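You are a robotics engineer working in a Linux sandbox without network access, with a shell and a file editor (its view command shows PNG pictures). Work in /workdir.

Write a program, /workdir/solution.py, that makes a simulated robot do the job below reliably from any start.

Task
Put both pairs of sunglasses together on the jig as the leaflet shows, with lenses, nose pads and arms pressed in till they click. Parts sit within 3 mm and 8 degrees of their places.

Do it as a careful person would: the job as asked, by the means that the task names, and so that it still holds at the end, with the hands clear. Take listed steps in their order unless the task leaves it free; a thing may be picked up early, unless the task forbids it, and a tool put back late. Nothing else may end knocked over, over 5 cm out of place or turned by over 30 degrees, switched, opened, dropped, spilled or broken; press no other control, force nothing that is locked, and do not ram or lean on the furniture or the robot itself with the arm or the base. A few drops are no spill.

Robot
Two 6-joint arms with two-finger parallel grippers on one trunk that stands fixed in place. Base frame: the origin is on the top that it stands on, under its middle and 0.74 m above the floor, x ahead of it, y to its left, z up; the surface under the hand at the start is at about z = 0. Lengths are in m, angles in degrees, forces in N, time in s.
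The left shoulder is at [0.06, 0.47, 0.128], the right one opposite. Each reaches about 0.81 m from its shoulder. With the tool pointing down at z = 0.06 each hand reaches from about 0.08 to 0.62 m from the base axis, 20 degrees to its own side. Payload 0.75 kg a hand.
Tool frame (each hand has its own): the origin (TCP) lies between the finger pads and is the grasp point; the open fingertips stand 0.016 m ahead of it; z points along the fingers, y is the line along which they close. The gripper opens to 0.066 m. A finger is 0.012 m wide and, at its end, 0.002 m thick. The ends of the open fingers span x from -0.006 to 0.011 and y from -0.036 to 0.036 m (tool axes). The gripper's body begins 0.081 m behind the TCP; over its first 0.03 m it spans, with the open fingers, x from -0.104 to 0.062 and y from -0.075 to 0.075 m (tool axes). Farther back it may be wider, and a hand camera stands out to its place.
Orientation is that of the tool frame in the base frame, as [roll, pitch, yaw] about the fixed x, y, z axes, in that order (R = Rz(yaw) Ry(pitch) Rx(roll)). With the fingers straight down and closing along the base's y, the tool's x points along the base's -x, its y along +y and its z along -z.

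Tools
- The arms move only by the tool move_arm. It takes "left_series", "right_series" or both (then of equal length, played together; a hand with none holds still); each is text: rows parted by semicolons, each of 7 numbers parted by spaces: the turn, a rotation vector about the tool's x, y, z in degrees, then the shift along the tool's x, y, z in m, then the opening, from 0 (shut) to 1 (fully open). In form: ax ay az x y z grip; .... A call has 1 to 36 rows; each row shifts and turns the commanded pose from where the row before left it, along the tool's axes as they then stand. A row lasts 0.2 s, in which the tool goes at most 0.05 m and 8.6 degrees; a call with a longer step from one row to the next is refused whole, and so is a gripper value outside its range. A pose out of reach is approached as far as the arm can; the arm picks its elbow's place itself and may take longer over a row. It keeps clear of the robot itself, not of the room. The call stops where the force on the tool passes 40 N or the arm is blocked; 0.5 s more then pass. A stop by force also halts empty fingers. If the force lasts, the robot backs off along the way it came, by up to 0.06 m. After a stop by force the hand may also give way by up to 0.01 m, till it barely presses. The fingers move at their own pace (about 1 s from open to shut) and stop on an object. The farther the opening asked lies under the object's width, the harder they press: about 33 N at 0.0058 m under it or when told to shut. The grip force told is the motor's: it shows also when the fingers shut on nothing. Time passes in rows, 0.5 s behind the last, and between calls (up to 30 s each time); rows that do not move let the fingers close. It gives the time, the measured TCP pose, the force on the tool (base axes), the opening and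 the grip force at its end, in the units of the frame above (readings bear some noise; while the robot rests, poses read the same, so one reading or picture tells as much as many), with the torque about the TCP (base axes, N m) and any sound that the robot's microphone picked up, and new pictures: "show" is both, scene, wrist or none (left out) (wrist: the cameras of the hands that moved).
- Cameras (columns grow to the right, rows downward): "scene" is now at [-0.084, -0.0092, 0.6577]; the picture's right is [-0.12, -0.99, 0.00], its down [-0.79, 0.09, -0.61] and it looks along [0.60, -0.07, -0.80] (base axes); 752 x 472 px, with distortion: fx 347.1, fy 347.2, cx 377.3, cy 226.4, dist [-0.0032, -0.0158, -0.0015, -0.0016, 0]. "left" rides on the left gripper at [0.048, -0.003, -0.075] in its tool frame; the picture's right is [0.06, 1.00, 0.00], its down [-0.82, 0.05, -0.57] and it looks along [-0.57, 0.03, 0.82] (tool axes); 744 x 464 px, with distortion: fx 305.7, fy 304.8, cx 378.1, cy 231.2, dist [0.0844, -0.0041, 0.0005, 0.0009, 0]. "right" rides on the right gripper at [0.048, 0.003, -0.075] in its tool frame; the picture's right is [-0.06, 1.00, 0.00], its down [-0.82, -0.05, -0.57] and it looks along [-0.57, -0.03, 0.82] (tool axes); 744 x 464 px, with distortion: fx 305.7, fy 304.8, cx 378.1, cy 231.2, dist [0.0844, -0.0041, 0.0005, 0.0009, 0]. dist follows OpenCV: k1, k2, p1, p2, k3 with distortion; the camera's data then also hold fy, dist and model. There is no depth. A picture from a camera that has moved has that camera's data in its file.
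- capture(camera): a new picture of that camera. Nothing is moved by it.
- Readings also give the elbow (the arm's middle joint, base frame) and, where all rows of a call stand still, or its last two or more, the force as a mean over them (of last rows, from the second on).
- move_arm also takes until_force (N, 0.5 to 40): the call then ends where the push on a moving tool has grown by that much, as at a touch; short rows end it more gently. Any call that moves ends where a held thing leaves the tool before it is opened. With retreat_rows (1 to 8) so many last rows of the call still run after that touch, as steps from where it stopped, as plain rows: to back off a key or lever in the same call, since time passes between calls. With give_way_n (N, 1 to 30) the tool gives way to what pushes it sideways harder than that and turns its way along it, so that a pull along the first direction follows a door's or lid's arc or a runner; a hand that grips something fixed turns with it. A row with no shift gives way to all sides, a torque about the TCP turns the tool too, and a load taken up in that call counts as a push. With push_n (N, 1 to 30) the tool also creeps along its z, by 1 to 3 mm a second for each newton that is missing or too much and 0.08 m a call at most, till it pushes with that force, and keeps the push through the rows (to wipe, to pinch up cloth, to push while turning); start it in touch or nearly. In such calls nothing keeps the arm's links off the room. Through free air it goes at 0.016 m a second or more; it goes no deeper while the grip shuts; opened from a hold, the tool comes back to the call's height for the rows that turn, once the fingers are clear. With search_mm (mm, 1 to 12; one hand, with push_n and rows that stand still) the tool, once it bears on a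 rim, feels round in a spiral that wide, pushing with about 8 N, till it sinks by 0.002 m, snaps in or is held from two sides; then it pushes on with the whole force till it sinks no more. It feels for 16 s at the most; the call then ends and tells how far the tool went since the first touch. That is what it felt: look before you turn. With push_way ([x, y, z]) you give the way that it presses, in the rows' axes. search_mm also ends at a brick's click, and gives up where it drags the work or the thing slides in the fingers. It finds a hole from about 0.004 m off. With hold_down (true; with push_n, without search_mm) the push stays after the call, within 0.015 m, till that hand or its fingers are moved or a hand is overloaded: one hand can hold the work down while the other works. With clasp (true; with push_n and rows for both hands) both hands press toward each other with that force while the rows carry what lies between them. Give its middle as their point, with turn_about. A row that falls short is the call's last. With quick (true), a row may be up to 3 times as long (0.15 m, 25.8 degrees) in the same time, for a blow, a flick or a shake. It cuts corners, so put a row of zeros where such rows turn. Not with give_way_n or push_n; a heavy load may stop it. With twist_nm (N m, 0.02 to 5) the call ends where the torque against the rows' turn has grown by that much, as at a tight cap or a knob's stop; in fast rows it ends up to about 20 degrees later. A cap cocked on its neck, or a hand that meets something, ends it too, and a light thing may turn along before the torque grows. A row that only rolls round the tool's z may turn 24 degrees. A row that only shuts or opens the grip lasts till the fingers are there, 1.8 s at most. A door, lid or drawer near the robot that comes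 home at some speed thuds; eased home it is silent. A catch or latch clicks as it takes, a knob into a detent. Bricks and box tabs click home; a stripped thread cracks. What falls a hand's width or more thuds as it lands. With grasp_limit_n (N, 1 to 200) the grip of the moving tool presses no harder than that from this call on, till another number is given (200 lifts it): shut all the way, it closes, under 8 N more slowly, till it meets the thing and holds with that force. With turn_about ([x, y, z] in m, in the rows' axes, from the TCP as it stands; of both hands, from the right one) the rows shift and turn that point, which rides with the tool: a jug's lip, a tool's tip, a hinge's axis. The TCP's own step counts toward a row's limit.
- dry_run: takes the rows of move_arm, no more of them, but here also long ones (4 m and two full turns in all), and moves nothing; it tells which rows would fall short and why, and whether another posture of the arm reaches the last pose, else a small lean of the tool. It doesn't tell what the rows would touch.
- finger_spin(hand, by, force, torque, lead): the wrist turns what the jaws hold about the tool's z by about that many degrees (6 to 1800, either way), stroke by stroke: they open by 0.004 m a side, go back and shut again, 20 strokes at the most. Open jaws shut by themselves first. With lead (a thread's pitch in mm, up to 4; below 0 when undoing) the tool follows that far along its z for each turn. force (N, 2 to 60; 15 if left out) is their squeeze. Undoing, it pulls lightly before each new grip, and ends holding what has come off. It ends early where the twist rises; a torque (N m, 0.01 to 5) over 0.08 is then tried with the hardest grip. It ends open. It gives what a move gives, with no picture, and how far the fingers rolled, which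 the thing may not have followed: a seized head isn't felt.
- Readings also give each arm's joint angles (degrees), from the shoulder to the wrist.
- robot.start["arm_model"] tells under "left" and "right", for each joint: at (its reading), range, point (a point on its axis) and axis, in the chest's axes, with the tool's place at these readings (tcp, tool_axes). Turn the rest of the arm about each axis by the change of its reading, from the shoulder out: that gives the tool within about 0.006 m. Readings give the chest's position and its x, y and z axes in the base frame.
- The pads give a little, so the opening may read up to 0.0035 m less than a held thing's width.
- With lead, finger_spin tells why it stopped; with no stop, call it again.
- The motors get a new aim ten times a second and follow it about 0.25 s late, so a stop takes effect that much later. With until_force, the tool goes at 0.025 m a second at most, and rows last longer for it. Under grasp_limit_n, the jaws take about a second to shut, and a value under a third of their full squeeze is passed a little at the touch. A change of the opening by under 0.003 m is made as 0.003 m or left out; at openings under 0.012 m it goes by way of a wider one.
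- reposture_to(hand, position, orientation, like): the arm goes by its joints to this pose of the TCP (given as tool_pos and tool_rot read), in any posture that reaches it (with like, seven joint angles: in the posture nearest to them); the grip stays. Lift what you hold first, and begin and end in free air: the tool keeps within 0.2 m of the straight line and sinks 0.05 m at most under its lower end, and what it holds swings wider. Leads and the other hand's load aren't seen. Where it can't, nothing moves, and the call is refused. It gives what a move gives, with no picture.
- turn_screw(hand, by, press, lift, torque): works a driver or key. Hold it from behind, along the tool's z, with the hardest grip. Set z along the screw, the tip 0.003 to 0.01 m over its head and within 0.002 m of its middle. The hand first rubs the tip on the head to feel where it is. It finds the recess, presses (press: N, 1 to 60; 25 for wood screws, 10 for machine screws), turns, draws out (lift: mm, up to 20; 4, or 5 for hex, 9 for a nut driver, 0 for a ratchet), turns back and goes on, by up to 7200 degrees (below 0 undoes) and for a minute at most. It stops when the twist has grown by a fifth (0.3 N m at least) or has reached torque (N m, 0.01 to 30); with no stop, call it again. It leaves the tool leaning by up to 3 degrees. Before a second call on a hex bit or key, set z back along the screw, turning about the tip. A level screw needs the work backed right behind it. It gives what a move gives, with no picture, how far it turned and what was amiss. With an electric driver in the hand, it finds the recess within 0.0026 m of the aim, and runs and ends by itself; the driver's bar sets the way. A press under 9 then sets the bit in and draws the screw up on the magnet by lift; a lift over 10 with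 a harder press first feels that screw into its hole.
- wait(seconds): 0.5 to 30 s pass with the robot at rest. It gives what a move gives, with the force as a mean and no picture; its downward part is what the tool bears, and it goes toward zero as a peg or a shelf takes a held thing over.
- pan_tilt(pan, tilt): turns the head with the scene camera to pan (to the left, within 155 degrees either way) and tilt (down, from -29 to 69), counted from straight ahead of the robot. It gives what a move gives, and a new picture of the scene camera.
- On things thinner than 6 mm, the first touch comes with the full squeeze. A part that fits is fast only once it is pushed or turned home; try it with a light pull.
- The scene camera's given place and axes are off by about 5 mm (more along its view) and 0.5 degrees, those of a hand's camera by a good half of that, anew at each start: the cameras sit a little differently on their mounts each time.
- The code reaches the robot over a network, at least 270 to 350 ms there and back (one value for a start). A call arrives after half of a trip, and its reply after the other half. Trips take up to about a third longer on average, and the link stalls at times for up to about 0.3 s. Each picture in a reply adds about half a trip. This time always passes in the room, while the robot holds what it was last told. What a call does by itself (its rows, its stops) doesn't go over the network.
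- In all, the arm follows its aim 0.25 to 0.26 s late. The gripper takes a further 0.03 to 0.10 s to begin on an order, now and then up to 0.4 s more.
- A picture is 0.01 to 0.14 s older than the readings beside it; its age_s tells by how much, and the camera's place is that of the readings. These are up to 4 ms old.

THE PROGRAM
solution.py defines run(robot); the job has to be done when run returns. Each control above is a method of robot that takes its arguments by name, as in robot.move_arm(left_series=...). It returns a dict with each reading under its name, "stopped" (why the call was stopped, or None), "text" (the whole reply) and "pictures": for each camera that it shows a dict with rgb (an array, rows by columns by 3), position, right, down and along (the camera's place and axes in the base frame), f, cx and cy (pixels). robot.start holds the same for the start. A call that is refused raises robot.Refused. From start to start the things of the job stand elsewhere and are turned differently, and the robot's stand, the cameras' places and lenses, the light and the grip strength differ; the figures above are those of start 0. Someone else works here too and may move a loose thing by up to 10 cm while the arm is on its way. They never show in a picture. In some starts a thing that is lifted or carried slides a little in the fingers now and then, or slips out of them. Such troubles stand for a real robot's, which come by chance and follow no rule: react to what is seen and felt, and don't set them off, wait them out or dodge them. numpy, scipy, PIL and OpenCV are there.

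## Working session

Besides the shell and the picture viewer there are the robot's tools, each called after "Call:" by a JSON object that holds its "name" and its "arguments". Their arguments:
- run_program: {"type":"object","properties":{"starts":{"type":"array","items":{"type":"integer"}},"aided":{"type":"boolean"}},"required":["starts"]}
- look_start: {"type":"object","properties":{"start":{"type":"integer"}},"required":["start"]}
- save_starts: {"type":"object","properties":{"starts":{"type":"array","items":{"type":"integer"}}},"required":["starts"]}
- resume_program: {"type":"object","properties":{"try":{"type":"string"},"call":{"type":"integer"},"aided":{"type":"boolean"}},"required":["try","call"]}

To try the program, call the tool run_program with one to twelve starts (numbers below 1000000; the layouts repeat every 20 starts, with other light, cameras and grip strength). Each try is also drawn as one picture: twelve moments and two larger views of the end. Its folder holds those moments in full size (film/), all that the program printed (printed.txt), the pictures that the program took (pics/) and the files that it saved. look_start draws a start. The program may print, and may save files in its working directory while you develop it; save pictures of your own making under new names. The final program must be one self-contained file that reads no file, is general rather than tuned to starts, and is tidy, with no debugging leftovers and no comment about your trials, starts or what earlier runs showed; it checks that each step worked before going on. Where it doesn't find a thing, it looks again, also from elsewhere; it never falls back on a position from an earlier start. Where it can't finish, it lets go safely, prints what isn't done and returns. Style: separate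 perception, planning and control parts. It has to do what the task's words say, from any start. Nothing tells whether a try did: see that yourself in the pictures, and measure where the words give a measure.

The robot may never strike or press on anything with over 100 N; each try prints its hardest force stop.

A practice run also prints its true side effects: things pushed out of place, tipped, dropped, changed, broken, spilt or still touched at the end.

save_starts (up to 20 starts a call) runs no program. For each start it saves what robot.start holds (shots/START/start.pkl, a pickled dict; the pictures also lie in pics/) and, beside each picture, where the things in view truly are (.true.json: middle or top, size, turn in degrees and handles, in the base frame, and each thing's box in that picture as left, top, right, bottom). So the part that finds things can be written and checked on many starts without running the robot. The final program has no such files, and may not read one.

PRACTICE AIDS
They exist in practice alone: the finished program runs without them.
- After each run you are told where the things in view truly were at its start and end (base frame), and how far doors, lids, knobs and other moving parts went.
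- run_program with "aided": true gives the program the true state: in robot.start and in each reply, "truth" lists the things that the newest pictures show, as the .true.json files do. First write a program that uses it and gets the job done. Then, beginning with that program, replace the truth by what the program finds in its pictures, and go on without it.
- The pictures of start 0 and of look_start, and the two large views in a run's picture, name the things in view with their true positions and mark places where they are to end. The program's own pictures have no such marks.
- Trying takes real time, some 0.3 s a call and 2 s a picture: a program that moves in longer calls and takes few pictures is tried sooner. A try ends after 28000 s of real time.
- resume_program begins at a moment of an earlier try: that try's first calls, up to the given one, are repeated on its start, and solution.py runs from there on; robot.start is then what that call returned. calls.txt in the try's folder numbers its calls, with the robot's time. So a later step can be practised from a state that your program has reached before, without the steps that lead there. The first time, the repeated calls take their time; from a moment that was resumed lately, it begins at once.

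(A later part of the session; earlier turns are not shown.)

```bash
cd /workdir && cat src/c_perception.py src/d_control.py
```

```text
# ======================================================================================================
# Perception: poses of known shapes from single pictures
# ======================================================================================================

class Picture:
    """A picture with its lens, the camera's pose and what is known to stand in its way."""

    def __init__(self, data):
        self.rgb = np.asarray(data["rgb"])
        self.smooth = cv2.GaussianBlur(self.rgb.astype(np.float32), (0, 0), 0.7)
        self.focal = np.array([data["f"], data.get("fy", data["f"])], float)
        self.centre = np.array([data["cx"], data["cy"]], float)
        self.dist = np.array(data.get("dist", np.zeros(5)), float)
        axes = Rotation.from_matrix(np.array([data["right"], data["down"], data["along"]], float).T)
        self.pose = pose(axes.as_matrix(), 1000 * np.array(data["position"], float))
        self.size = np.array(self.rgb.shape[1::-1])
        self.blinds = []
        self.directions = edge_directions(self.smooth)

    def pixels(self, points):
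        """Where points of the camera's frame show."""
        depth = np.maximum(points[..., 2], 1.0)
        x, y = np.clip(points[..., 0] / depth, -2, 2), np.clip(points[..., 1] / depth, -2, 2)
        k1, k2, p1, p2, k3 = self.dist
        r = x * x + y * y
        scale = 1 + r * (k1 + r * (k2 + r * k3))
        return self.centre + self.focal * np.stack([x * scale + 2 * p1 * x * y + p2 * (r + 2 * x * x),
                                                    y * scale + p1 * (r + 2 * y * y) + 2 * p2 * x * y], -1)

    def blind(self, corners):
        """Leaves out what lies in line with a convex body, given by its corners in the camera's frame."""
        self.blinds.append(ConvexHull(corners[:, :2] / np.maximum(corners[:, 2:], 5.0)).equations)

    def clear(self, points, margin=4.0):
        """Which points of the camera's frame show in the picture, away from its border and its blinds."""
        pixels = self.pixels(points)
        clear = (points[..., 2] > 15) & ((pixels > margin + 2) & (pixels < self.size - margin - 3)).all(-1)
        flat = points[..., :2] / np.maximum(points[..., 2:], 1.0)
        for sides in self.blinds:
            clear &= (flat @ sides[:, :2].T + sides[:, 2]).max(-1) > margin / self.focal[0]
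        return clear

    def colours(self, pixels):
        pixels = pixels.astype(np.float32)
        return cv2.remap(self.smooth, pixels[..., 0], pixels[..., 1], cv2.INTER_CUBIC, None, cv2.BORDER_REPLICATE)

    def from_above(self, xs, ys, z):
        """The picture laid on a level grid, and which of its cells it shows."""
        points = apply(inv(self.pose), np.stack([*np.meshgrid(xs, ys), np.full((len(ys), len(xs)), z)], -1))
        return self.colours(self.pixels(points)), self.clear(points)


def edge_directions(colours, blur=1.3):
    """The edges' directions as complex numbers of twice their angle, near 1 in size on a clear edge."""
    soft = cv2.GaussianBlur(colours, (0, 0), blur)
    slope = (cv2.Sobel(soft, -1, 1, 0) + 1j * cv2.Sobel(soft, -1, 0, 1)) / 8
    slope = np.take_along_axis(slope, np.abs(slope).argmax(2)[..., None], 2)[..., 0]
    return slope * slope / (np.abs(slope) ** 2 + 4)


def edge_pixels(picture, points, along, in_camera):
    """Where edge points show, and the edges' normals there."""
    pixels = picture.pixels(apply(in_camera, points))
    run = unit(picture.pixels(apply(in_camera, points + 0.1 * along)) - pixels)
    return pixels, np.stack([run[..., 1], -run[..., 0]], -1)


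def visible(picture, shape, in_camera):
    eye = inv(in_camera)[:3, 3]
    seen = shape.seen_from(eye) & picture.clear(apply(in_camera, shape.points))
    return shape.contour(eye)[seen], shape.along[seen]


def nearest_edges(picture, pixels, normals, reach):
    """How far along its normal the likeliest edge lies from each pixel, and how much that counts (0 to 1)."""
    steps = np.arange(-reach - 1, reach + 1.01, 0.25)
    line = pixels[:, None] + steps[None, :, None] * normals[:, None]
    aside = normals[:, None, ::-1] * [-1, 1]
    profile = sum(picture.colours(line + k * aside) for k in (-1, 0, 1)) / 3
    slope, steps = np.linalg.norm(profile[:, 4:] - profile[:, :-4], axis=2), steps[2:-2]
    peak = (slope[:, 1:-1] >= slope[:, :-2]) & (slope[:, 1:-1] > slope[:, 2:])
    merit = slope[:, 1:-1] * peak * np.exp(-0.5 * (steps[1:-1] / (0.8 * reach)) ** 2)
    best, rows = merit.argmax(1) + 1, np.arange(len(pixels))
    before, top, after = slope[rows, best - 1], slope[rows, best], slope[rows, best + 1]
    offset = steps[best] + 0.125 * (before - after) / np.minimum(before - 2 * top + after, -1e-6)
    weight = np.where((merit.max(1) > 0) & (top > 3), np.minimum(top / 15, 1), 0)
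    return np.where(weight > 0, offset, 0), weight


class Fit:
    """A shape's pose in the base frame, with the share and the number of its edge points that were found."""

    def __init__(self, where, share=0.0, count=0):
        self.pose, self.share, self.count = step(six(where)), share, count      # made rigid, or rounding errors grow


def refine(picture, shape, guess, spread, reaches=(6, 4, 3, 2, 2)):
    """Lays the shape's edges on the picture's. The guess is good to spread: six numbers in its own axes."""
    start = in_camera = inv(picture.pose) @ guess
    trust = (0.5 / np.array(spread, float)) ** 2
    for reach in reaches:
        points, along = visible(picture, shape, in_camera)
        if len(points) < 8:
            return Fit(guess)
        pixels, normals = edge_pixels(picture, points, along, in_camera)
        offset, weight = nearest_edges(picture, pixels, normals, reach)
        found = pixels + offset[:, None] * normals
        for _ in range(4):
            seen = apply(in_camera, points)
            miss = ((picture.pixels(seen) - found) * normals).sum(1)
            pull = np.c_[normals, -(normals * seen[:, :2]).sum(1) / seen[:, 2]] * picture.focal[0] / seen[:, 2:]
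            pull = pull @ in_camera[:3, :3]
            slope = np.c_[pull, np.radians(np.cross(points, pull))]
            counts = weight ** 2 / (1 + (miss / (reach / 5)) ** 2)
            change = np.linalg.solve(slope.T @ (slope * counts[:, None]) + np.diag(trust),
                                     slope.T @ (counts * miss) + trust * six(inv(start) @ in_camera))
            in_camera = in_camera @ step(-change)
    hits = (np.abs(miss) < 0.9) & (weight > 0)
    return Fit(picture.pose @ in_camera, hits.mean(), int(hits.sum()))


def search(picture, shape, guess, changes, sweep, keep=4):
    """The few best poses among changes of the guess, each also swept across the picture by so many pixels."""
    in_camera = inv(picture.pose) @ guess
    points, along = visible(picture, shape, in_camera)
    if len(points) < 8:
        return [guess]
    points, along = points[::1 + len(points) // 300], along[::1 + len(points) // 300]
    slopes = np.pad(picture.directions, sweep + 1)
    offsets = np.arange(-sweep, sweep + 1, 2)
    results = []
    for change in changes:
        pixels, normals = edge_pixels(picture, points, along, in_camera @ change)
        columns, rows = (np.clip(np.round(pixels), 0, picture.size - 1).astype(int) + sweep + 1).T
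        wanted = (normals[:, 0] - 1j * normals[:, 1]) ** 2
        score = (slopes[rows + offsets[:, None, None], columns + offsets[None, :, None]] @ wanted).real
        row, column = np.unravel_index(score.argmax(), score.shape)
        middle = apply(in_camera @ change, points).mean(0)
        across = np.array([offsets[column], offsets[row]]) * middle[2] / picture.focal
        results.append((score.max(), picture.pose @ shift(*across) @ in_camera @ change))
    return [where for _, where in sorted(results, key=lambda result: -result[0])[:keep]]


def best_of(fits):
    return max(fits, key=lambda fit: fit.count * fit.share)


def locate(picture, shape, guess, doubt):
    """The pose of a thing that lies within about doubt mm of the guess."""
    eye = inv(guess) @ picture.pose
    rolls, depths = np.linspace(-1, 1, 5) * min(doubt / 3, 5), np.linspace(-1, 1, 7) * min(doubt, 12)
    changes = [eye @ shift(z=depth) @ turn(z=roll) @ inv(eye) for depth in depths for roll in rolls]
    spread = [doubt] * 3 + [min(doubt / 4, 3)] * 3
    fits = [refine(picture, shape, start, spread, (8, 6, 4, 3, 2, 2))
            for start in search(picture, shape, guess, changes, 2 * int(1.5 * doubt + 2), 6)]
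    return best_of(fits + [refine(picture, shape, guess, spread)])


def in_fingers(picture, shape, tool, held, spread):
    """A held part's fit near where it was gripped, and the best one if it has slid down or swung since."""
    pinch = apply(inv(held), PINCH)
    shape, gripped = Shape().add(shape, -pinch), tool @ held @ shift(*pinch)
    axis, down = held[1, :3], -gripped[2, :3]
    changes = [shift(*way * down) @ turn(*swing * axis) for way in range(-2, 11) for swing in range(-24, 25, 2)]
    loose = np.add(spread, np.r_[0.3 + np.abs(down), np.abs(axis)])
    fits = (refine(picture, shape, gripped, spread),
            best_of([refine(picture, shape, start, loose) for start in search(picture, shape, gripped, changes, 2)]))
    return [Fit(fit.pose @ shift(*-pinch), fit.share, fit.count) for fit in fits]


def scan(picture, shape, middle, reach, yaws, keep=6, cell=2.0):
    """The likeliest poses of a thing that lies level, with its origin within reach (x, y) of the middle."""
    tops = (shape.side_b[:, 2] > 0.99) & (shape.rounding[:, 0] >= 0) & shape.seen_from(1e4 * UP)
    points, normals = shape.points[tops], shape.side_a[tops]
    half = int(np.hypot(*points[:, :2].T).max() / cell) + 2
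    xs, ys = (middle[k] + cell * np.arange(-(n := int(reach[k] / cell) + half), n + 1) for k in (0, 1))
    scores = np.zeros((len(yaws), len(ys), len(xs)), np.float32)
    for level in np.unique(np.round(points[:, 2] / 5)):
        chosen = np.round(points[:, 2] / 5) == level
        colours, shown = picture.from_above(xs, ys, middle[2] + points[chosen, 2].mean())
        directions = edge_directions(colours) * shown
        for score, yaw in zip(scores, yaws):
            columns, rows = np.round(apply(turn(z=yaw), points[chosen])[:, :2].T / cell).astype(int) + half
            wanted = np.zeros((2 * half + 1,) * 2, np.complex64)
            wanted[rows, columns] = (apply(turn(z=yaw), normals[chosen]) @ [1, 1j, 0]) ** 2
            score += sum(cv2.filter2D(np.float32(part(directions)), -1, np.float32(part(wanted)))
                         for part in (np.real, np.imag))
    scores, poses = scores[:, half:-half, half:-half], []
    for _ in range(keep):
        k, row, column = np.unravel_index(scores.argmax(), scores.shape)
        poses.append(shift(xs[column + half], ys[row + half], middle[2]) @ turn(z=yaws[k]))
        scores[max(k - 2, 0):k + 3, max(row - 6, 0):row + 7, max(column - 6, 0):column + 7] = -np.inf
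    return poses


def camera_mount(picture, tool, opening):
    """The hand camera's pose in the tool frame, from where the fingers show, and how well they fit."""
    shape = fingers_shape(opening)
    changes = [shift(*(depth * (inv(tool) @ picture.pose)[:3, 2])) for depth in range(-15, 16, 3)]
    fits = [refine(picture, shape, start, [9, 9, 9, 0.3, 0.3, 0.3])
            for start in search(picture, shape, tool, changes, 36)]
    best = max(fits, key=lambda fit: fit.count)
    return inv(best.pose) @ picture.pose, best.share


# ======================================================================================================
# Control: one arm with soft, sticky joints
# ======================================================================================================

FULL_OPENING = 66.0
JOINTS = [0, 1, 3, 4, 5, 6]                                 # base, shoulder, elbow and the three of the wrist
STRAIGHTEST = 28.0                                          # an elbow straighter than this steers the hand badly
WRIST = np.array([0.0, 0.0, -200.0])
STICTION = np.array([0.18, 0.65, 0.55])                     # how far a joint's aim may lead before it slips
SAG = np.array([0.0, -0.75, -0.35, 0.0, 0.0, 0.0])          # the lead that just bears the arm's weight
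CREEP = np.array([0.025, 0.08])                             # the share of its lead that a stuck shoulder or elbow creeps a second
STIFFNESS = np.array([6.3, 6.3, 6.3, 2.0, 2.0, 2.0])        # N m a degree
SHOWN = 1.4                                                 # N m that the force reading shows for a degree of lead


class Trouble(Exception):
    """A step did not go as planned."""


class Linkage:
    """The arm's joints, from the shoulder out."""

    def __init__(self, start, side):
        model = start["arm_model"][side]
        self.at, self.ranges, axes, points = (np.array(model[key], float)[JOINTS] for key in ("at", "range", "axis", "point"))
        self.axes, self.points = unit(axes), 1000 * (points + start["chest position"])
        self.ranges[2, 0] = STRAIGHTEST
        self.tool = pose(Rotation.from_matrix(np.transpose(model["tool_axes"])).as_matrix(),
                         1000 * np.add(model["tcp"], start["chest position"]))

    def follow(self, joints, point=(0, 0, 0)):
        """The tool's pose, and how a point of it shifts and the tool turns for one degree of each joint."""
        link, ways, pivots = pose(), [], []
        for axis, pivot, angle in zip(self.axes, self.points, joints - self.at):
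            ways.append(link[:3, :3] @ axis)
            pivots.append(apply(link, pivot))
            link = link @ shift(*pivot) @ turn(*axis * angle) @ shift(*-pivot)
        tool = link @ self.tool
        return tool, np.c_[np.radians(np.cross(ways, apply(tool, point) - pivots)), ways].T

    def slack(self, goal):
        """How far the joints stay from the ends of their ranges at a goal with the fingers down."""
        x, y = goal[:2, 3] - self.points[0, :2]
        base = np.degrees(np.arctan2(y, x))
        joints = np.array([base * self.axes[0, 2], 10, 80, 0, 90, (base - facing(goal)) * self.axes[0, 2]])
        for _ in range(12):
            tool, jacobian = self.follow(joints)
            change = np.linalg.solve(jacobian, gap(tool, goal))
            if np.abs(change).max() < 1:
                return np.minimum(joints - self.ranges[:, 0], self.ranges[:, 1] - joints).min()
            joints = joints + change / max(np.abs(change).max() / 25, 1)
        return -30.0


class Hand:
    """Keeps track of the aim that the motors were given, and steers by the lead of that aim, joint by joint."""

    def __init__(self, robot, side):
        self.robot, self.side = robot, side
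        self.linkage = Linkage(robot.start, side)
        self.parking = tips_at(260, np.sign(self.linkage.points[0, 1]) * 440, 230)
        self.clicks = 0
        self.take(robot.start)
        self.aim, self.grip = self.pose, self.opening
        self.mount = None
        self.rest = SAG.copy()
        self.braced = np.zeros(3)       # the wrist's lead against a push

    def take(self, reply):
        def reading(name):
            return np.array(reply[f"{self.side}_{name}"], float)
        self.reply = reply
        axes = Rotation.from_euler("xyz", reading("tool_rot"), degrees=True).as_matrix()
        self.pose = pose(axes, 1000 * reading("tool_pos"))
        self.opening = 1000 * float(reading("width"))
        self.force = reading("mean force" if f"{self.side}_mean force" in reply else "contact_force")
        self.joints = reading("joint angles")
        heard = " ".join(line for line in reply["text"].splitlines() if line.startswith("heard"))
        self.clicks += "snap" in heard or "click" in heard
        trace(self)  #dev
        if extra(self) or reply['stopped']: say('!!', reply['time_s'], reply['stopped'], extra(self))  #dev

    def jacobian(self, point=(0, 0, 0)):
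        return self.linkage.follow(self.joints[JOINTS], point)[1]

    def lead_now(self):
        return np.linalg.solve(self.jacobian(), gap(self.pose, self.aim))

    def strain(self):
        """The lead of the three big joints beyond their rest, as their motors' torques show it."""
        return -np.degrees(self.jacobian(WRIST)[:3, :3].T @ self.force) / 1000 / SHOWN

    def series(self, aims):
        """The rows that lead the aim through these poses, and where they leave it."""
        rows, now, last = [], self.aim, None
        for aim in aims:
            change = np.zeros(6) if aim is last else six(inv(now) @ aim)
            change, last = np.r_[np.round(change[:3], 1), np.round(change[3:], 2)], aim
            now = now @ step(change)
            rows.append("%.2f %.2f %.2f %.4f %.4f %.4f %.3f" % (*change[3:], *change[:3] / 1000, self.grip / FULL_OPENING))
        return {self.side + "_series": "; ".join(rows)}, now

    def falls_short(self, aims):
        """At which of these poses, taken in turn, the arm would fall short."""
        found = re.search(r"fall short: row ([\d, ]+)", self.robot.dry_run(**self.series(aims)[0])["text"])
        return [int(row) - 1 for row in re.findall(r"\d+", found[1])] if found else []

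    def reaches(self, goal, back):
        """Whether the hand can come in to a goal from so far back, with some room left to the robot's own body."""
        nearer = shift(*6 * unit((self.linkage.points[0] - goal[:3, 3]) * [1, 1, 0]) - [6, 0, 4]) @ goal
        way = [self.parking, shift(z=40) @ backed(goal, back), backed(nearer, back), nearer]
        return max(self.falls_short(way), default=0) < 2

    def send(self, aims, **options):
        """Leads the aim through these poses, one a row."""
        for first in range(0, len(aims), 36):
            rows, self.aim = self.series(aims[first:first + 36])
            self.take(self.robot.move_arm(**rows, **options))
            if self.reply["stopped"] or "out of reach" in self.reply["text"]:
                self.aim = self.pose
                raise Trouble(self.reply["stopped"] or "a pose is out of reach")

    def glide(self, *aims, pace=30.0, hold=0):
        """Straight lines through the aims, at pace mm a row, with a pause at each corner."""
        path, start = [], self.aim
        for aim in aims:
            way = gap(start, aim)
            count = int(max(np.linalg.norm(way[:3]) / pace, np.linalg.norm(way[3:]) / 7)) + 1
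            path += 2 * path[-1:] + [moved(start, way * (k + 1) / count) for k in range(count)]
            start = aim
        self.send(path + path[-1:] * hold)

    def move(self, *goals, **options):
        """Straight lines through the goals, allowing for the arm's sag."""
        sag, self.braced = self.jacobian() @ self.rest, np.zeros(3)
        self.glide(*[moved(goal, sag) for goal in goals], **options)

    def renew_aim(self):
        """In free air, gives the aim outright, so that it is known for certain again."""
        for lift in (0, 5, 15, 30):
            aim = shift(z=lift) @ moved(self.pose, self.jacobian() @ self.rest)
            angles = Rotation.from_matrix(aim[:3, :3]).as_euler("xyz", degrees=True)
            try:
                self.take(self.robot.reposture_to(hand=self.side, position=list(aim[:3, 3] / 1000),
                                                  orientation=list(angles), like=list(self.joints)))
            except self.robot.Refused:
                say('refused')  #dev
                continue
            self.aim = aim
            return

    def set_grip(self, opening):
        self.grip = opening
        self.send([self.aim] * 2)

    def lead(self, lead, wrist=(0, 0, 0), hold=3):
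        """Sets the big joints' aims so far beyond where they would rest, and turns the wrist's aims by so much."""
        lead = np.r_[self.rest[:3] + lead, self.lead_now()[3:] + wrist]
        self.glide(moved(self.pose, self.jacobian() @ lead), hold=hold)

    def relax(self, hold=0):
        self.bear(np.zeros(3), np.zeros(3), hold)

    def miss(self, goal, point):
        """Where the shoulder alone would bring a point of the tool beside its place at the goal, and its height."""
        sink = self.jacobian(point)[:3, 1]
        miss = apply(goal, point) - apply(self.pose, point)
        return (miss - sink * miss[2] / sink[2])[:2], -miss[2]

    def settle(self, goal, point, across, above, rounds=14):
        """Brings a point of the tool over its place at the goal: within across, at a height in the range above."""
        t0 = self.reply['time_s']  #dev
        lead = np.zeros(3)
        for count in range(rounds):
            aside, height = self.miss(goal, point)
            if np.linalg.norm(aside) < across and above[0] <= height <= above[1]:
                break
            jacobian = self.jacobian(point)
            miss = np.r_[aside, 0] + jacobian[:3, 1] / jacobian[2, 1] * (np.mean(above) - height)
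            wrist = np.linalg.solve(jacobian, np.r_[miss, gap(self.pose, goal)[3:]])[3:]
            wrist = np.where(np.abs(wrist) > (0.7 if count == 0 else 1.3), wrist, 0)
            need = np.linalg.solve(jacobian[:3, :3], miss - jacobian[:3, 3:] @ wrist)
            reach = np.abs(need) * np.linalg.norm(jacobian[:3, :3], axis=0)
            need *= reach > [0.4 * across, 0.3 * (above[1] - above[0]), 0.4 * across]
            lead, seconds = self.lead_for(need, lead)
            j0 = self.joints[JOINTS]  #dev
            self.lead(lead, wrist, max(3, int((seconds - 1) / 0.2)))
            if VERBOSE: say('      ', aside, '%.2f' % height, 'need', need, wrist, 'lead', lead, '%.1f' % seconds, 'went', self.joints[JOINTS] - j0, self.strain())  #dev
            self.rest[1:3] += 0.25 * (self.lead_now()[:3] - self.strain() - self.rest[:3])[1:]
            self.rest = np.clip(self.rest, SAG - 1, SAG + 1)
        aside, height = self.miss(goal, point)
        say('   settle', count, '%.0fs' % (self.reply['time_s'] - t0), aside, '%.2f' % height, gap(self.pose, goal)[3:], self.rest[1:3])  #dev
        return np.linalg.norm(aside)

    def lead_for(self, need, last):
        """The leads that turn the joints as needed, and for how long: big steps by slipping, small ones by creeping."""
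        slips = np.abs(need) > [0, 0.2, 0.15]
        lead = np.where(slips, np.abs(need) + STICTION * [0.7, 0.75, 0.6], 0)
        creep, most = np.abs(need[1:]) / CREEP, 0.65 * STICTION[1:]
        seconds = 0 if slips[1:].any() else np.clip((creep / most).max(), 1.5, 5)
        lead[1:] = np.where(slips[1:], lead[1:], np.minimum(creep / max(seconds, 1.5), most))
        lead[1] += 0.45 * (slips[1] and need[1] < 0)
        if need[0] * last[0] > 0:
            lead[0] = max(lead[0], min(abs(self.lead_now()[0]), 2 * STICTION[0]) + abs(need[0]))
        return np.sign(need) * lead, seconds

    def sink(self, point, lowest):
        """Lets the shoulder alone down gently, till a point of the tool rests on something or is this low."""
        heights = [np.inf, np.inf, apply(self.pose, point)[2]]
        while heights[-1] > lowest and heights[-3] - heights[-1] > 0.3 and len(heights) < 16:
            self.lead([0, STICTION[1] + 0.2, 0])
            heights.append(apply(self.pose, point)[2])
        say('   sink', np.array(heights[2:]) - lowest)  #dev

    def bear(self, point, force, hold=3):
        """Has a point of the tool push with this force, or come nearer to what it is to push on."""
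        lead = np.degrees(self.jacobian(point)[:3].T @ force) / 1000 / STIFFNESS
        wrist, self.braced = lead[3:] - self.braced, lead[3:]
        self.lead(lead[:3] + [0, 0.55 * np.any(force), 0], wrist, hold)

    def picture(self):
        self.send([self.aim] * 2, show="wrist")
        picture = Picture(self.reply["pictures"][self.side])
        if self.mount is not None:
            picture.pose = self.pose @ self.mount
            for body in finger_bodies(self.opening):
                picture.blind(apply(inv(self.mount), body))
        return picture
```

```bash
cd /workdir && cat src/e_planning.py src/devrun.py off.py rep.py sec.sh mock.py
```

```text
# ======================================================================================================
# Planning: the parts and their order, how to hold each, and ways round what stands up
# ======================================================================================================

VIEW = 70.0           # how far back along the fingers the hand first looks at its goal
DECK = 60.0           # all but the arms lies under this height
LET_GO = 7.0          # how much wider than a part the fingers open to leave it
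RACK_LEAN = -0.9      # how the arms lean in their rack
ROOM = 16.0           # the room that is worth seeking round the hand near a goal that it has seen
BLIND = 28.0          # and the room that it needs till then


class Kind:
    """A kind of part: its shape, its width between the fingers, their opening round it, and the ways to hold it."""

    def __init__(self, name, shape, width, opening, play, grasps, turns=(0,)):
        self.name, self.shape, self.width, self.opening = name, shape, width, opening
        self.play = play                    # how far it may move, in its own axes, as it is gripped
        self.grasps, self.turns = grasps, turns


FRONT = Kind("front", front_shape(), 2 * RIM_RADIUS, 66, [2, 2, 1, 2, 1, 2],
             [tips_at(0, -side * RIM_Y, -0.5, side * yaw, pitch)
              for pitch in (-5, 5, 15, 25) for yaw in (90, 70, 110) for side in (-1, 1)])
LENS = Kind("lens", lens_shape(), 2 * LENS_RADIUS, 55, [1, 1, 0.5, 2, 2, 0.1],
            [tips_at(0, 0, -1.0, 0, pitch) for pitch in (-7, -12, 0)], turns=range(-120, 121, 15))
PAD = Kind("nose pad", pad_shape(), 2 * PAD_HALF_WIDTH, 36, [1, 0.5, 0.3, 0.5, 2, 0.5],
           [tips_at(0, 0, 4.5, 0, pitch) for pitch in (16, 20, 24)])
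ARM = Kind("arm", arm_shape(), 2 * ARM_HALF_WIDTH, 36, [0.25, 0.5, 0.3, 0.4, 0.6, 0.3],
           [tips_at(0, 0, 43, 0, pitch) for pitch in (39, 47)])


class Part:
    """One part, with its place on its board and its place on the front."""

    def __init__(self, kind, on_board, on_front):
        self.kind, self.on_board, self.on_front = kind, np.array(on_board, float), np.array(on_front, float)
        self.state = "on board"             # later "held", "laid" at its place, "loose" elsewhere, or "mounted"
        self.lies = None                    # its pose when loose, if that is known


class Pair:
    """One pair of sunglasses: its parts in the leaflet's order, and its nest on the jig."""

    def __init__(self, name, lens_hue, nest_side):
        self.name, self.lens_hue = name, lens_hue
        self.nest = np.array([0, nest_side * NEST_Y, NEST_Z])
        sides = (-nest_side, nest_side)
        self.parts = [Part(FRONT, (-55, 0, 20), (0, 0, 0)),
                      *(Part(LENS, (8.1, side * 50, 21.6), (0, side * RIM_Y, LEDGE)) for side in sides),
                      Part(PAD, (13.1, 0, 19.9), (PEG_X, 0, BRIDGE_TOP)),
                      *(Part(ARM, (65.1, side * 35, 10), (SOCKET_X, side * SOCKET_Y, SOCKET_TOP - TENON)) for side in sides)]

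    def those(self, state, but=None):
        return [part for part in self.parts if part.state == state and part is not but]

    def board(self):
        """The board's shape with what lies on it."""
        shape = board_shape()
        for part in self.those("on board"):
            shape.add(part.kind.shape, part.on_board)
        return shape

    def glasses(self):
        """The shape of what is put together so far."""
        shape = Shape()
        for part in self.those("mounted"):
            shape.add(part.kind.shape, part.on_front)
        return shape


def loaded_jig(pairs):
    shape = jig_shape()
    for pair in pairs:
        shape.add(pair.glasses(), pair.nest)
    return shape


def standing_arms(pair, board, pairs, jig, but=None):
    """Points on the arms that stand in this pair's board or on the jig."""
    places = [board @ shift(*part.on_board) for part in pair.those("on board", but) if part.kind is ARM]
    places += [jig @ shift(*other.nest + part.on_front)
               for other in pairs for part in other.those("mounted", but) if part.kind is ARM]
    return np.vstack([apply(place, ARM.shape.points[::4]) for place in places] + [1e4 * UP])


def room(tool, boxes, obstacles):
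    """How near the hand comes to any of these points."""
    points = apply(inv(tool), obstacles)[:, None]
    return np.linalg.norm(np.maximum(0, np.maximum(boxes[:, ::2] - points, points - boxes[:, 1::2])), axis=2).min()


def standoff(tool, least, boxes, obstacles):
    """How far back along the fingers the hand has room to go before it has seen its goal."""
    return max(least + np.arange(0, 121, 20), key=lambda way: min(room(backed(tool, way), boxes, obstacles), BLIND) - way / 40)


def merit(tool, opening, linkage, obstacles):
    """How well the hand can come to a goal: by the room round it and by the slack in its joints."""
    tools = [backed(tool, way) for way in (0, VIEW / 2, VIEW, 1.7 * VIEW)]
    nearest = min(room(tool, hand_boxes(opening), obstacles) for tool in tools)
    return min(nearest, ROOM) - 2 * max(14 - min(linkage.slack(tool) for tool in tools[:3:2]), 0)


def plan_grasps(part, source, target, linkage, obstacles):
    """The ways to take a part, best first: the grasp, and a round part's turn where it is taken and where it is laid."""
    kind, plans = part.kind, []
    liked = 90 * np.sign(part.on_front[1]) * (kind is LENS)         # so that the camera faces the middle
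    for rank, grasp in enumerate(kind.grasps):
        laying, laid = max((merit(target @ turn(z=angle) @ grasp, kind.width + LET_GO, linkage, obstacles)
                            - abs(angle + liked) / 30, angle) for angle in kind.turns if kind is not LENS or abs(angle) >= 60)
        for taken in kind.turns:
            taking = merit(source @ turn(z=taken) @ grasp, kind.opening, linkage, obstacles) - abs(taken - liked) / 30
            plans.append((min(taking, laying) + 0.2 * max(taking, laying) - 0.2 * rank, rank, taken, laid))
    plans.sort(reverse=True)
    say('   plan', np.array(plans[0]))  #dev
    return [(kind.grasps[rank], turn(z=taken), turn(z=laid)) for _, rank, taken, laid in plans]


def plan_ways(start, goal, boxes, linkage, obstacles):
    """Ways that keep clear, the lowest first: back along the fingers, across (round the near side if need be) and in."""
    def raised(tool, lift):
        corners = boxes[:, [[x, y, z] for x in (0, 1) for y in (2, 3) for z in (4, 5)]]
        return backed(tool, max(DECK + lift - apply(tool, corners)[..., 2].min(), 0) / -tool[2, 2])

    def spare(corners):
        """The least room beyond what is needed, which grows as the hand leaves the place that it has seen."""
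        least, gone = 0.0, 0.0
        for a, b in zip(corners, corners[1:]):
            way = gap(a, b)
            length = np.linalg.norm(way[:3]) + 2 * np.linalg.norm(way[3:])
            for share in np.linspace(0, 1, int(length / 12) + 2):
                needed = min(first_room + 0.15 * (gone + share * length), last_room)
                least = min(least, room(moved(a, share * way), boxes, obstacles) - needed)
            gone += length
        return least

    first_room, last_room = min(room(start, boxes, obstacles) - 4, 8), min(room(goal, boxes, obstacles), BLIND + 4)
    ways = []
    for lift, back in sorted(((lift, back) for lift in (0, 30, 70, 110, 150) for back in (0, 60, 120)), key=lambda way: 2 * way[0] + way[1]):
        first, last = raised(start, lift), raised(goal, lift)
        middle = shift(*(first[:3, 3] + last[:3, 3]) / 2 - [back, 0, 0]) @ fingers_down((facing(first) + facing(last)) / 2)
        middle = middle @ turn(y=np.degrees(np.arcsin((first[2, 0] + last[2, 0]) / 2)))
        corners = [start, first, middle, last, goal]
        cramp = max(8 - min(linkage.slack(corner) for corner in corners[1:4]), 0)
        worth = spare(corners) - cramp
        corners = [corner for corner, before in zip(corners[1:], corners) if not np.allclose(corner, before)]
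        if worth > -1.5:
            yield corners
        else:
            ways.append((worth, corners))
    say('   way %.0f' % max([w[0] for w in ways] + [-99]))  #dev
    yield from (corners for _, corners in sorted(ways, key=lambda way: -way[0])[:4])




import pickle
np.set_printoptions(precision=2,suppress=True,linewidth=170)
def say(*a):
    with open('dev.txt','a') as f: print(*a,file=f)
def extra(h):
    keys=('stops so far','stopped in','time_s','left_','right_','chest','head','left j','right j')
    return [l for l in h.reply['text'].split('\n') if not l.startswith(keys)]
LOG=[]
def note(name,pic,shape,fit,guess,hand):
    n=getattr(pic,'n',None)
    if n is None: n=pic.n=note.n=getattr(note,'n',0)+1
    say('  %3d %-6s %.2f %3d'%(n,name,fit.share,fit.count),six(inv(guess)@fit.pose))
    LOG.append(dict(n=n,name=name,shape=dict(shape.__dict__),pose=fit.pose,guess=guess,cam=pic.pose,blinds=list(pic.blinds),side=hand.side,tool=hand.pose,opening=hand.opening,time=hand.reply['time_s'],key=int(pic.rgb[::7,::7].astype(int).sum()),truth=hand.reply.get('truth')))
    with open('log.pkl','ab') as f: pickle.dump(LOG[-1],f)
def trace(h):
    if hasattr(h,'aim'):
        with open('trace.pkl','ab') as f: pickle.dump(dict(t=h.reply['time_s'],side=h.side,aim=h.aim,pose=h.pose,joints=h.joints,force=h.force,moment=h.reply[h.side+'_moment'],rest=h.rest.copy(),lead=h.lead_now(),strain=h.strain(),opening=h.opening),f)
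def truth(r,name):
    return [(t.get('name'),np.round(1000*np.array(t.get('middle',t.get('centre',t.get('top',[0,0,0])))),1)) for t in r.get('truth',[]) if name in t.get('name','')]
def restore(robot,run,n,index,held=False,rest=None):
    import glob
    L=[]
    with open(glob.glob(f'/workdir/runs/{run}*')[0]+'/log.pkl','rb') as f:
        while 1:
            try: L.append(pickle.load(f))
            except EOFError: break
    L=[e for e in L if e['n']<=n];side=L[-1]['side']
    last=lambda name:[e for e in L if e['name']==name and e['side']==side][-1]
    h=Hand(robot,side);h.mount=inv(L[-1]['tool'])@L[-1]['cam']
    pairs=[Pair("tortoiseshell",130,1),Pair("coral",220,-1)];parts=pairs[0].parts+pairs[1].parts
    for p in parts[:index]: p.state='mounted'
    F=Fitter(h,pairs[index//6],pairs,last('board')['pose'],last('jig')['pose']);F.part=parts[index]
    if index%6: F.front=inv(F.jig)@last('front')['pose']
    if held: e=last('held');F.held=F.gripped=inv(e['tool'])@e['pose'];F.part.state='held';h.grip=0
    if rest is not None: h.rest[1:3]=rest
    F.bearings=True;h.renew_aim()
    return F
VERBOSE=0
for _f in ['a_geometry','b_shapes','c_perception','dev']: exec(open(f'/workdir/src/{_f}.py').read())
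import time,glob,sys,os
from mont import mont
def pk(f):
    d,w=pickle.load(open(f,'rb'));p=Picture.__new__(Picture);p.__dict__.update(d)
    p.smooth=cv2.GaussianBlur(p.rgb.astype(np.float32),(0,0),0.7);p.size=np.array(p.rgb.shape[1::-1]);p.directions=edge_directions(p.smooth)
    return p,w
def logof(run):
    d=glob.glob(f'/workdir/runs/{run}*')[0];L=[]
    with open(d+'/log.pkl','rb') as f:
        while 1:
            try: L.append(pickle.load(f))
            except EOFError: break
    kf=d+'/keys.pkl'
    if not os.path.exists(kf): pickle.dump({int(cv2.imread(f)[::7,::7].astype(int).sum()):f for f in glob.glob(d+'/pics/*.png')},open(kf,'wb'))
    K=pickle.load(open(kf,'rb'))
    for e in L: e['file']=K.get(e['key']);s=Shape();s.__dict__.update(e['shape']);e['shape']=s
    return L
def picof(e):
    p=load(e['file']);p.pose=e['cam'];p.blinds=list(e['blinds']);return p
def show(run,ns,out='pics/a.png',cols=3,k=1,crop=None,gamma=.8,dots=True):
    L=logof(run);ims=[]
    for n in ns:
        es=[e for e in L if e['n']==n];p=picof(es[0]);im=cv2.resize((255*(p.rgb[...,::-1]/255.)**gamma).astype(np.uint8),None,fx=k,fy=k,interpolation=cv2.INTER_CUBIC)
        for e in es*dots:
            p.blinds=e['blinds'];c=inv(p.pose)@e['pose'];P,T=visible(p,e['shape'],c)
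            col={'board':(0,255,0),'jig':(0,255,0),'held':(0,255,255),'placed':(255,0,255)}.get(e['name'],(255,255,0))
            for u in p.pixels(apply(c,P)): cv2.circle(im,tuple(int(v) for v in np.round(((u+.5)*k-.5)*16)),10,col,-1,cv2.LINE_AA,4)
        im=im[::-1,::-1]
        if crop: im=im[int(crop[1]*k):int(crop[3]*k),int(crop[0]*k):int(crop[2]*k)]
        im=np.ascontiguousarray(im);cv2.putText(im,str(n),(3,16),0,.6,(0,255,255),2);ims.append(im)
    mont(ims,out,cols,1,False)

def traceof(run):
    d=glob.glob(f'/workdir/runs/{run}*')[0];L=[]
    with open(d+'/trace.pkl','rb') as f:
        while 1:
            try: L.append(pickle.load(f))
            except EOFError: break
    return L
import sys,glob,re
# brief report of runs
W=int(sys.argv[2]) if len(sys.argv)>2 else 260
for d in sorted(glob.glob(f'runs/{sys.argv[1]}*')):
    T=open(d+'/dev.txt').read().split('\n');out=[];cur=None
    for l in T:
        if l.startswith('=='): w=l.split();cur=[w[1][0]+'-'+w[2]+'@'+w[-1].split('.')[0]];out.append(cur)
        elif cur is None: continue
        elif l.startswith('   off ') and 'seen' not in l: cur.append('o('+','.join('%.1f'%float(x) for x in re.findall(r'-?[\d.]+',l[7:]))+')')
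        elif l.startswith('   push'): last=l.split()[1]
        elif l.startswith('!!'): cur.append('snap' if l.endswith("None ['heard: snap']") else '!'+l[3:90])
        elif l.startswith('   ->') and 'held' not in l: cur.append(l.split()[1])
        elif 'SLID' in l: 
            v=[float(x) for x in re.findall(r'-?[\d.]+(?:e-?\d+)?',l[l.index('['):])];cur.append('S(%.1f,%.0f)'%(sum(x*x for x in v[:3])**.5,sum(x*x for x in v[3:])**.5))
        elif l[:1].isalpha(): cur.append("<"+l.split(': ')[-1][:40]+">")
        elif 'round' in l: cur.append('R')
    print(d)
    for c in out:
        t=" ".join(c)
        if not re.fullmatch(r'\S+ (S\S+ )*(o\S+ )?(laid )?(snap )?mounted',t): print("  ",t[:W])
awk -v t="$3" '/^==/{p=($NF+0>=t && $NF+0<t+1)} p' runs/$1_start$2/dev.txt
"""Smoke test: a perfect arm, perception that returns its guess, and random faults (argument 2)."""
import sys,os,pickle,random,numpy as np
k=int(sys.argv[1]);FAULT=float(sys.argv[2]) if len(sys.argv)>2 else 0;random.seed(int(sys.argv[3]) if len(sys.argv)>3 else 0)
os.makedirs('/tmp/mock',exist_ok=True);os.chdir('/tmp/mock');os.system('rm -f *')
G={};exec(open('/workdir/solution.py').read(),G);globals().update({n:G[n] for n in 'pose step six inv gap moved Linkage JOINTS SAG Rotation Fit'.split()})
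st=pickle.load(open(f'/workdir/shots/{k}/start.pkl','rb'))
class R:
    class Refused(Exception): pass
    start=st
    def __init__(s):
        s.L={d:Linkage(st,d) for d in('left','right')};s.j={d:s.L[d].at.copy() for d in s.L};s.aim={d:s.L[d].tool for d in s.L};s.w={d:66. for d in s.L};s.t=0;s.n=0;s.heard=''
    def go(s,d):
        j=s.j[d]+SAG
        for _ in range(20):
            T,J=s.L[d].follow(j);c=np.linalg.solve(J,gap(T,s.aim[d]));j=j+c/max(abs(c).max()/10,1)
            if abs(c).max()<.01:break
        s.j[d]=j-SAG
    def reply(s,stopped=None):
        r=dict(st,stopped=stopped,text=s.heard,time_s=round(s.t,1));s.n+=1;s.heard=''
        for d in s.L:
            T=s.L[d].follow(s.j[d])[0];r[d+'_tool_pos']=T[:3,3]/1000;r[d+'_tool_rot']=Rotation.from_matrix(T[:3,:3]).as_euler('xyz',degrees=True);r[d+'_width']=s.w[d]/1000;r[d+'_joint angles']=np.insert(s.j[d],2,0);r[d+'_contact_force']=[0,0,0]
        return r
    def move_arm(s,show=None,**kw):
        for d in s.L:
            if d+'_series' in kw:
                rows=[list(map(float,x.split())) for x in kw[d+'_series'].split(';')];assert len(rows)<=36
                for x in rows:
                    assert np.linalg.norm(x[:3])<8.6 and np.linalg.norm(x[3:6])<.05 and 0<=x[6]<=1,x
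                    s.aim[d]=s.aim[d]@step(np.r_[1000*np.array(x[3:6]),x[:3]]);s.w[d]=66*x[6];s.t+=.2;s.go(d)
        s.t+=.9
        return s.reply('mock stop' if random.random()<FAULT/10 else None)
    def dry_run(s,**kw): return dict(text='every row is in reach')
    def capture(s,camera): return s.reply()
    def pan_tilt(s,**kw): return s.reply()
    def wait(s,seconds): return s.reply()
    def reposture_to(s,hand,position,orientation,like):
        s.aim[hand]=pose(Rotation.from_euler('xyz',orientation,degrees=True).as_matrix(),1000*np.array(position));s.go(hand);return s.reply()
r=R();real={n:G[n] for n in('refine','locate')}
fit=lambda g:Fit(g,.2,20) if random.random()<FAULT else Fit(g,.95,200)
G['refine']=lambda p,sh,g,*a,**k:real['refine'](p,sh,g,*a,**k) if p.size[0]==752 else fit(g)
G['locate']=lambda p,sh,g,*a,**k:fit(g@G['shift'](*(np.random.randn(2)*3*(random.random()<3*FAULT)))) if len(sh.points)<170 else fit(g)
G['in_fingers']=lambda p,sh,tool,held,sp:[fit(tool@held)]*2
G['camera_mount']=lambda p,t,o:(step([48,0,-75,-26.5,-28.7,90.5]),1.)
G['note']=lambda *a:None;G['trace']=lambda *a:None
P0=G['Picture'];cache={}
def Pic(d):
    import copy
    if id(d) not in cache: cache[id(d)]=P0(d)
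    p=copy.copy(cache[id(d)]);p.blinds=[];return p
G['Picture']=Pic
G['Fitter'].holds=lambda s:random.random()>FAULT/3
b0=G['Hand'].bear
def bear(s,point,force,hold=3):
    if np.linalg.norm(force)>10 and random.random()>5*FAULT: r.heard='heard: snap'
    return b0(s,point,force,hold)
G['Hand'].bear=bear
G['run'](r);print('calls',r.n,'time',round(r.t))
```

```bash
cd /workdir && python rep.py 040 300; sh sec.sh 040 103 422 | cut -c1-200 | head -60; ls runs | tail -12
```

```text
runs/040_start102
   t-nose@340 o(0.2,0.8,3.6) o(0.1,1.3,1.4) snap mounted
   c-front@9 !855.8 stopped in row 4 (right hand): the held thing left the tool; the commanded pose i <the held thing left the tool; the comman> <the front is lost>
runs/040_start103
   t-arm@422 <the arm is not between the fingers> <the arm is lost>
   t-arm@485 <the board is not where it was> R <the jig is not where it was> R <the jig is not where it was> R <the board is not where it was>
   c-front@9 <the front is not where it was>
runs/040_start104
   t-arm@459 o(-0.6,-0.1,6.4) o(-0.2,0.5,0.7) snap mounted
   t-arm@587 o(-1.0,-1.2,7.4) S(0.3,1) o(-0.6,0.7,1.5) snap mounted
   c-front@9 !788.5 stopped in row 1 (right hand): the held thing left the tool; the commanded pose i <the held thing left the tool; the comman> <the front is lost>
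runs/040_start106
   t-arm@478 o(-0.0,0.9,6.3) o(-0.8,0.3,6.7) o(-0.2,0.5,6.7) o(2.2,-2.6,1.7) snap mounted
   c-lens@1061 S(1.1,25) laid laid snap mounted
   c-nose@1363 o(-0.2,-0.4,3.7) S(2.1,1) o(-0.1,-0.5,1.6) snap mounted
runs/040_start108
   t-front@4 !66.3 stopped in row 3 (left hand): the held thing left the tool; the commanded pose is  <the held thing left the tool; the comman> <the front is lost>
   c-arm@553 o(-0.2,-0.7,6.7) o(-0.1,-1.2,0.9) snap mounted
runs/040_start109
   t-nose@394 <the nose pad is not where it was>
   t-arm@430 <the jig is not where it was> R <the jig is not where it was> R S(13.0,17) <the jig is not where it was> R S(9.8,8) <the jig is not where it was>
   c-arm@947 !1022.4 None ["right hand out of reach, approached as far as the arm can: row 7 (row 7:  <a pose is out of reach> !1024.5 None ["right hand out of reach, approached as far as the arm can: row 1 (row 1:  !1031.3 stopped in row 14 (right hand): the held thing left the tool; the commanded pos
   c-arm@1047 <the board is not where it was> R <the board is not where it was> R <the board is not where it was> R <the board is not where it was>
runs/040_start111
   t-arm@443 o(0.0,-0.5,6.1) o(0.8,0.3,6.0) o(-0.4,-0.0,5.8) o(1.2,0.2,5.8) o(-0.3,0.3,5.9) o(1.7,1.0,1.1) snap mounted
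   t-arm@745 o(1.1,-0.7,6.7) o(1.2,0.4,6.2) o(0.8,-0.1,7.0) o(0.0,1.4,2.2) o(2.4,0.6,5.5) o(0.5,-0.3,6.4) o(3.2,1.5,6.4) S(2.8,1) o(0.3,0.9,1.9) S(6.9,7) S(4.9,4) S(3.3,2) o(-0.8,0.9,1.9) laid loose <the arm is not where it was>
   c-front@7 <the front is not where it was>
runs/040_start114
   c-front@9 !693.4 None ["right hand out of reach, approached as far as the arm can: row 2 (row 2: t <a pose is out of reach> !711.5 None ["right hand out of reach, approached as far as the arm can: row 2 (row 2: t <a pose is out of reach> !729.2 None ["right hand out of reach, approached as far as th
== tortoiseshell arm [ 13.05 -65.55   3.55] 422.3
   plan [19.  1.  0.  0.]
   39 board  0.91 333 [ 4.02  1.04  4.4  -0.46 -0.68  0.47]
   39 part   0.96 137 [-0.16 -0.    0.2  -0.02  0.22  0.32]
   40 board  0.89 286 [-1.85  0.09 -1.31  0.15 -0.04 -0.13]
   40 part   0.89 126 [-0.37  0.01  0.11  0.03 -0.44  0.09]
   settle 1 2s [-0.35 -0.56] 2.50 [ 0.36  0.4  -0.04] [-0.29  0.29]
   settle 2 3s [ 0.72 -0.62] 0.02 [ 0.57 -0.37 -0.52] [-0.19  0.25]
   41 board  0.94 264 [-0.79 -0.61 -0.41 -0.   -0.14 -0.29]
   41 part   0.99 107 [ 0.42 -0.01  0.06 -0.01  0.66  0.19]
   settle 5 12s [-0.25  0.05] -0.17 [-0.98  0.11  0.38] [-0.05  0.3 ]
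   grip 4.0 [-0.01 -0.54  0.68 -0.22 -0.39  0.97] [-0.04  0.19  0.06 -0.12 -0.01  0.06]
   42 held   0.70  88 [-0.29 -0.23  0.09 -0.34  0.4  -0.02]
   -> held 461.8
tortoiseshell arm: the arm is not between the fingers
tortoiseshell arm: the arm is lost
   43 gone   0.00   0 [0. 0. 0. 0. 0. 0.]
   44 scene  0.00   0 [0. 0. 0. 0. 0. 0.]
037_start114
037_start115
038_start4
039_start4
040_start102
040_start103
040_start104
040_start106
040_start108
040_start109
040_start111
040_start114
```

```bash
cd /workdir && sh sec.sh 040 109 430 | cut -c1-200 | head -50; echo; sh sec.sh 040 109 947 | cut -c1-200 | head -40
```

```text
== tortoiseshell arm [ 13.05 -65.55   3.55] 430.2
   plan [19.  1.  0.  0.]
   39 board  0.73 263 [-5.19 -7.43 -1.07 -0.26 -0.78  0.28]
   39 part   0.94 137 [ 0.11 -0.    0.05  0.15  0.25 -1.86]
   40 board  0.75 258 [-1.33  0.89 -1.73  0.01  0.4  -0.15]
   40 part   0.88 124 [-0.24  0.03  0.04  0.15 -0.33 -1.02]
   settle 2 3s [0.08 0.57] 3.81 [ 1.13 -0.26 -0.45] [-1.02 -0.55]
   settle 3 10s [ 0.37 -0.15] 1.52 [ 0.16 -0.2  -0.61] [-0.66 -0.42]
   41 board  0.71 204 [-1.19 -0.21 -0.1  -0.    0.14  0.44]
   41 part   0.98 108 [ 0.42  0.24  0.01  0.21  0.62 -0.97]
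   settle 4 17s [-0.43  0.07] -0.32 [-0.3   0.29  0.64] [-0.47 -0.33]
   grip 4.0 [ 0.12  0.04  0.58  0.3  -0.28  0.39] [-0.   0.2 -0.  -0.1  0.  -0. ]
   42 held   0.77  96 [-0.09 -0.22 -0.08 -0.4   0.2  -0.07]
   -> held 482.5
   43 held   0.74  93 [-0.17 -0.07  0.08 -0.05  0.2  -0.04]
   43 jig    0.40 433 [20.24 28.77 28.73 -0.06 -5.29  0.74]
   43 jig    0.47 332 [ 23.41 -10.88  28.16   0.26  -4.85   1.16]
tortoiseshell arm: the jig is not where it was
   way -2
   round 0.8036303630363036 [301.8  -96.63  -3.09  -0.37  -0.38   0.08] 0.5010989010989011 [ 78.88 278.89  -0.02  -0.05   0.04   0.08]
   44 held   0.65  80 [ 0.43 -0.25 -0.34 -0.13 -0.71 -0.05]
   44 jig    0.60 274 [ 7.86 -1.13  3.24  1.04 -1.34  3.18]
   44 jig    0.65 192 [ 8.58 -1.65  2.79  1.11 -1.96  3.07]
   45 held   0.64  79 [ 0.5  -0.15  0.26 -0.08 -0.93 -0.03]
   45 board  0.78  46 [ 66.73 103.02  27.52   1.06   0.48  -2.29]
   46 held   0.75  91 [ 1.42  0.34  0.19  0.47 -2.4   0.05]
   46 jig    0.37 411 [19.08 27.54 30.86 -2.4  -5.76  0.84]
   46 jig    0.40 295 [ 22.63 -19.32  30.38   0.95  -6.29   1.64]
tortoiseshell arm: the jig is not where it was
   round 0.8024691358024691 [301.97 -96.72  -3.23  -0.35  -0.14   0.09] 0.48184019370460046 [248.84 450.19   4.7   -0.02  -0.25   0.29]
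   SLID 0.46774193548387094 58 0.7087378640776699 73 [ 12.9    0.05   1.29   0.14 -17.39  -0.06]
   47 held   0.71  73 [0. 0. 0. 0. 0. 0.]
   47 jig    0.55 230 [ 8.73 -0.94  3.1   0.9  -1.88  2.59]
   47 jig    0.57 176 [10.7  -3.68 -1.01 -0.47 -0.58  1.03]
tortoiseshell arm: the jig is not where it was
   round 0.8032921810699588 [301.92 -96.7   -3.19  -0.34  -0.15   0.1 ] 0.4532710280373832 [267.9  454.34   0.45   0.24   0.02  -1.71]
   SLID 0.7549019607843137 77 0.8775510204081632 86 [ 9.69  0.12  1.56  0.1  -7.76 -0.05]
   48 held   0.88  86 [ 0.  0.  0. -0.  0. -0.]
   48 jig    0.54 246 [ 8.75 -1.04  3.17  0.95 -1.62  2.67]
   48 jig    0.59 195 [10.76 -3.77 -0.93 -0.46 -0.47  1.09]
tortoiseshell arm: the jig is not where it was

== coral arm [13.05 65.55  3.55] 947.7
   plan [19.  1.  0.  0.]
   85 board  0.94 309 [-3.83  0.95 -4.24  0.36 -0.4   0.67]
   85 part   0.94 137 [-0.02  0.21  0.07  0.16  0.28 -1.  ]
   86 board  0.87 270 [ 0.93 -0.59  1.27 -0.39  0.37  0.1 ]
   86 part   0.99 129 [ 0.66  0.03 -0.    0.14  0.63 -1.11]
   settle 2 3s [ 0.24 -0.37] -0.64 [ 0.08  0.07 -0.2 ] [ 0.09 -0.02]
   settle 2 7s [ 0.55 -0.22] 0.89 [ 0.23 -0.21 -0.03] [0.2  0.01]
   87 board  0.79 212 [-0.27  0.37  1.    0.33  0.47 -0.36]
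   87 part   1.00 108 [ 0.51 -0.07  0.03  0.01  0.62 -1.61]
   settle 9 46s [ 0.45 -0.27] -0.48 [-0.08  0.23  0.07] [ 0.2  -0.19]
   grip 4.0 [ 2.03  1.72 -0.38 -0.11  0.06 -0.07] [-1.91 -0.6   0.2   0.17 -0.6   0.04]
!! 1022.4 None ["right hand out of reach, approached as far as the arm can: row 7 (row 7: the arm can't take that pose from this posture; short by 0.005 m and 0.0 degrees)"]
coral arm: a pose is out of reach
!! 1024.5 None ["right hand out of reach, approached as far as the arm can: row 1 (row 1: the arm can't take that pose from this posture; short by 0.009 m and 0.0 degrees)"]
!! 1031.3 stopped in row 14 (right hand): the held thing left the tool; the commanded pose is now the measured one []
coral arm: stopped in row 14 (right hand): the held thing left the tool; the commanded pose is now the measured one
coral arm: the arm is lost
   88 gone   0.00   0 [0. 0. 0. 0. 0. 0.]
   89 scene  0.00   0 [0. 0. 0. 0. 0. 0.]
```

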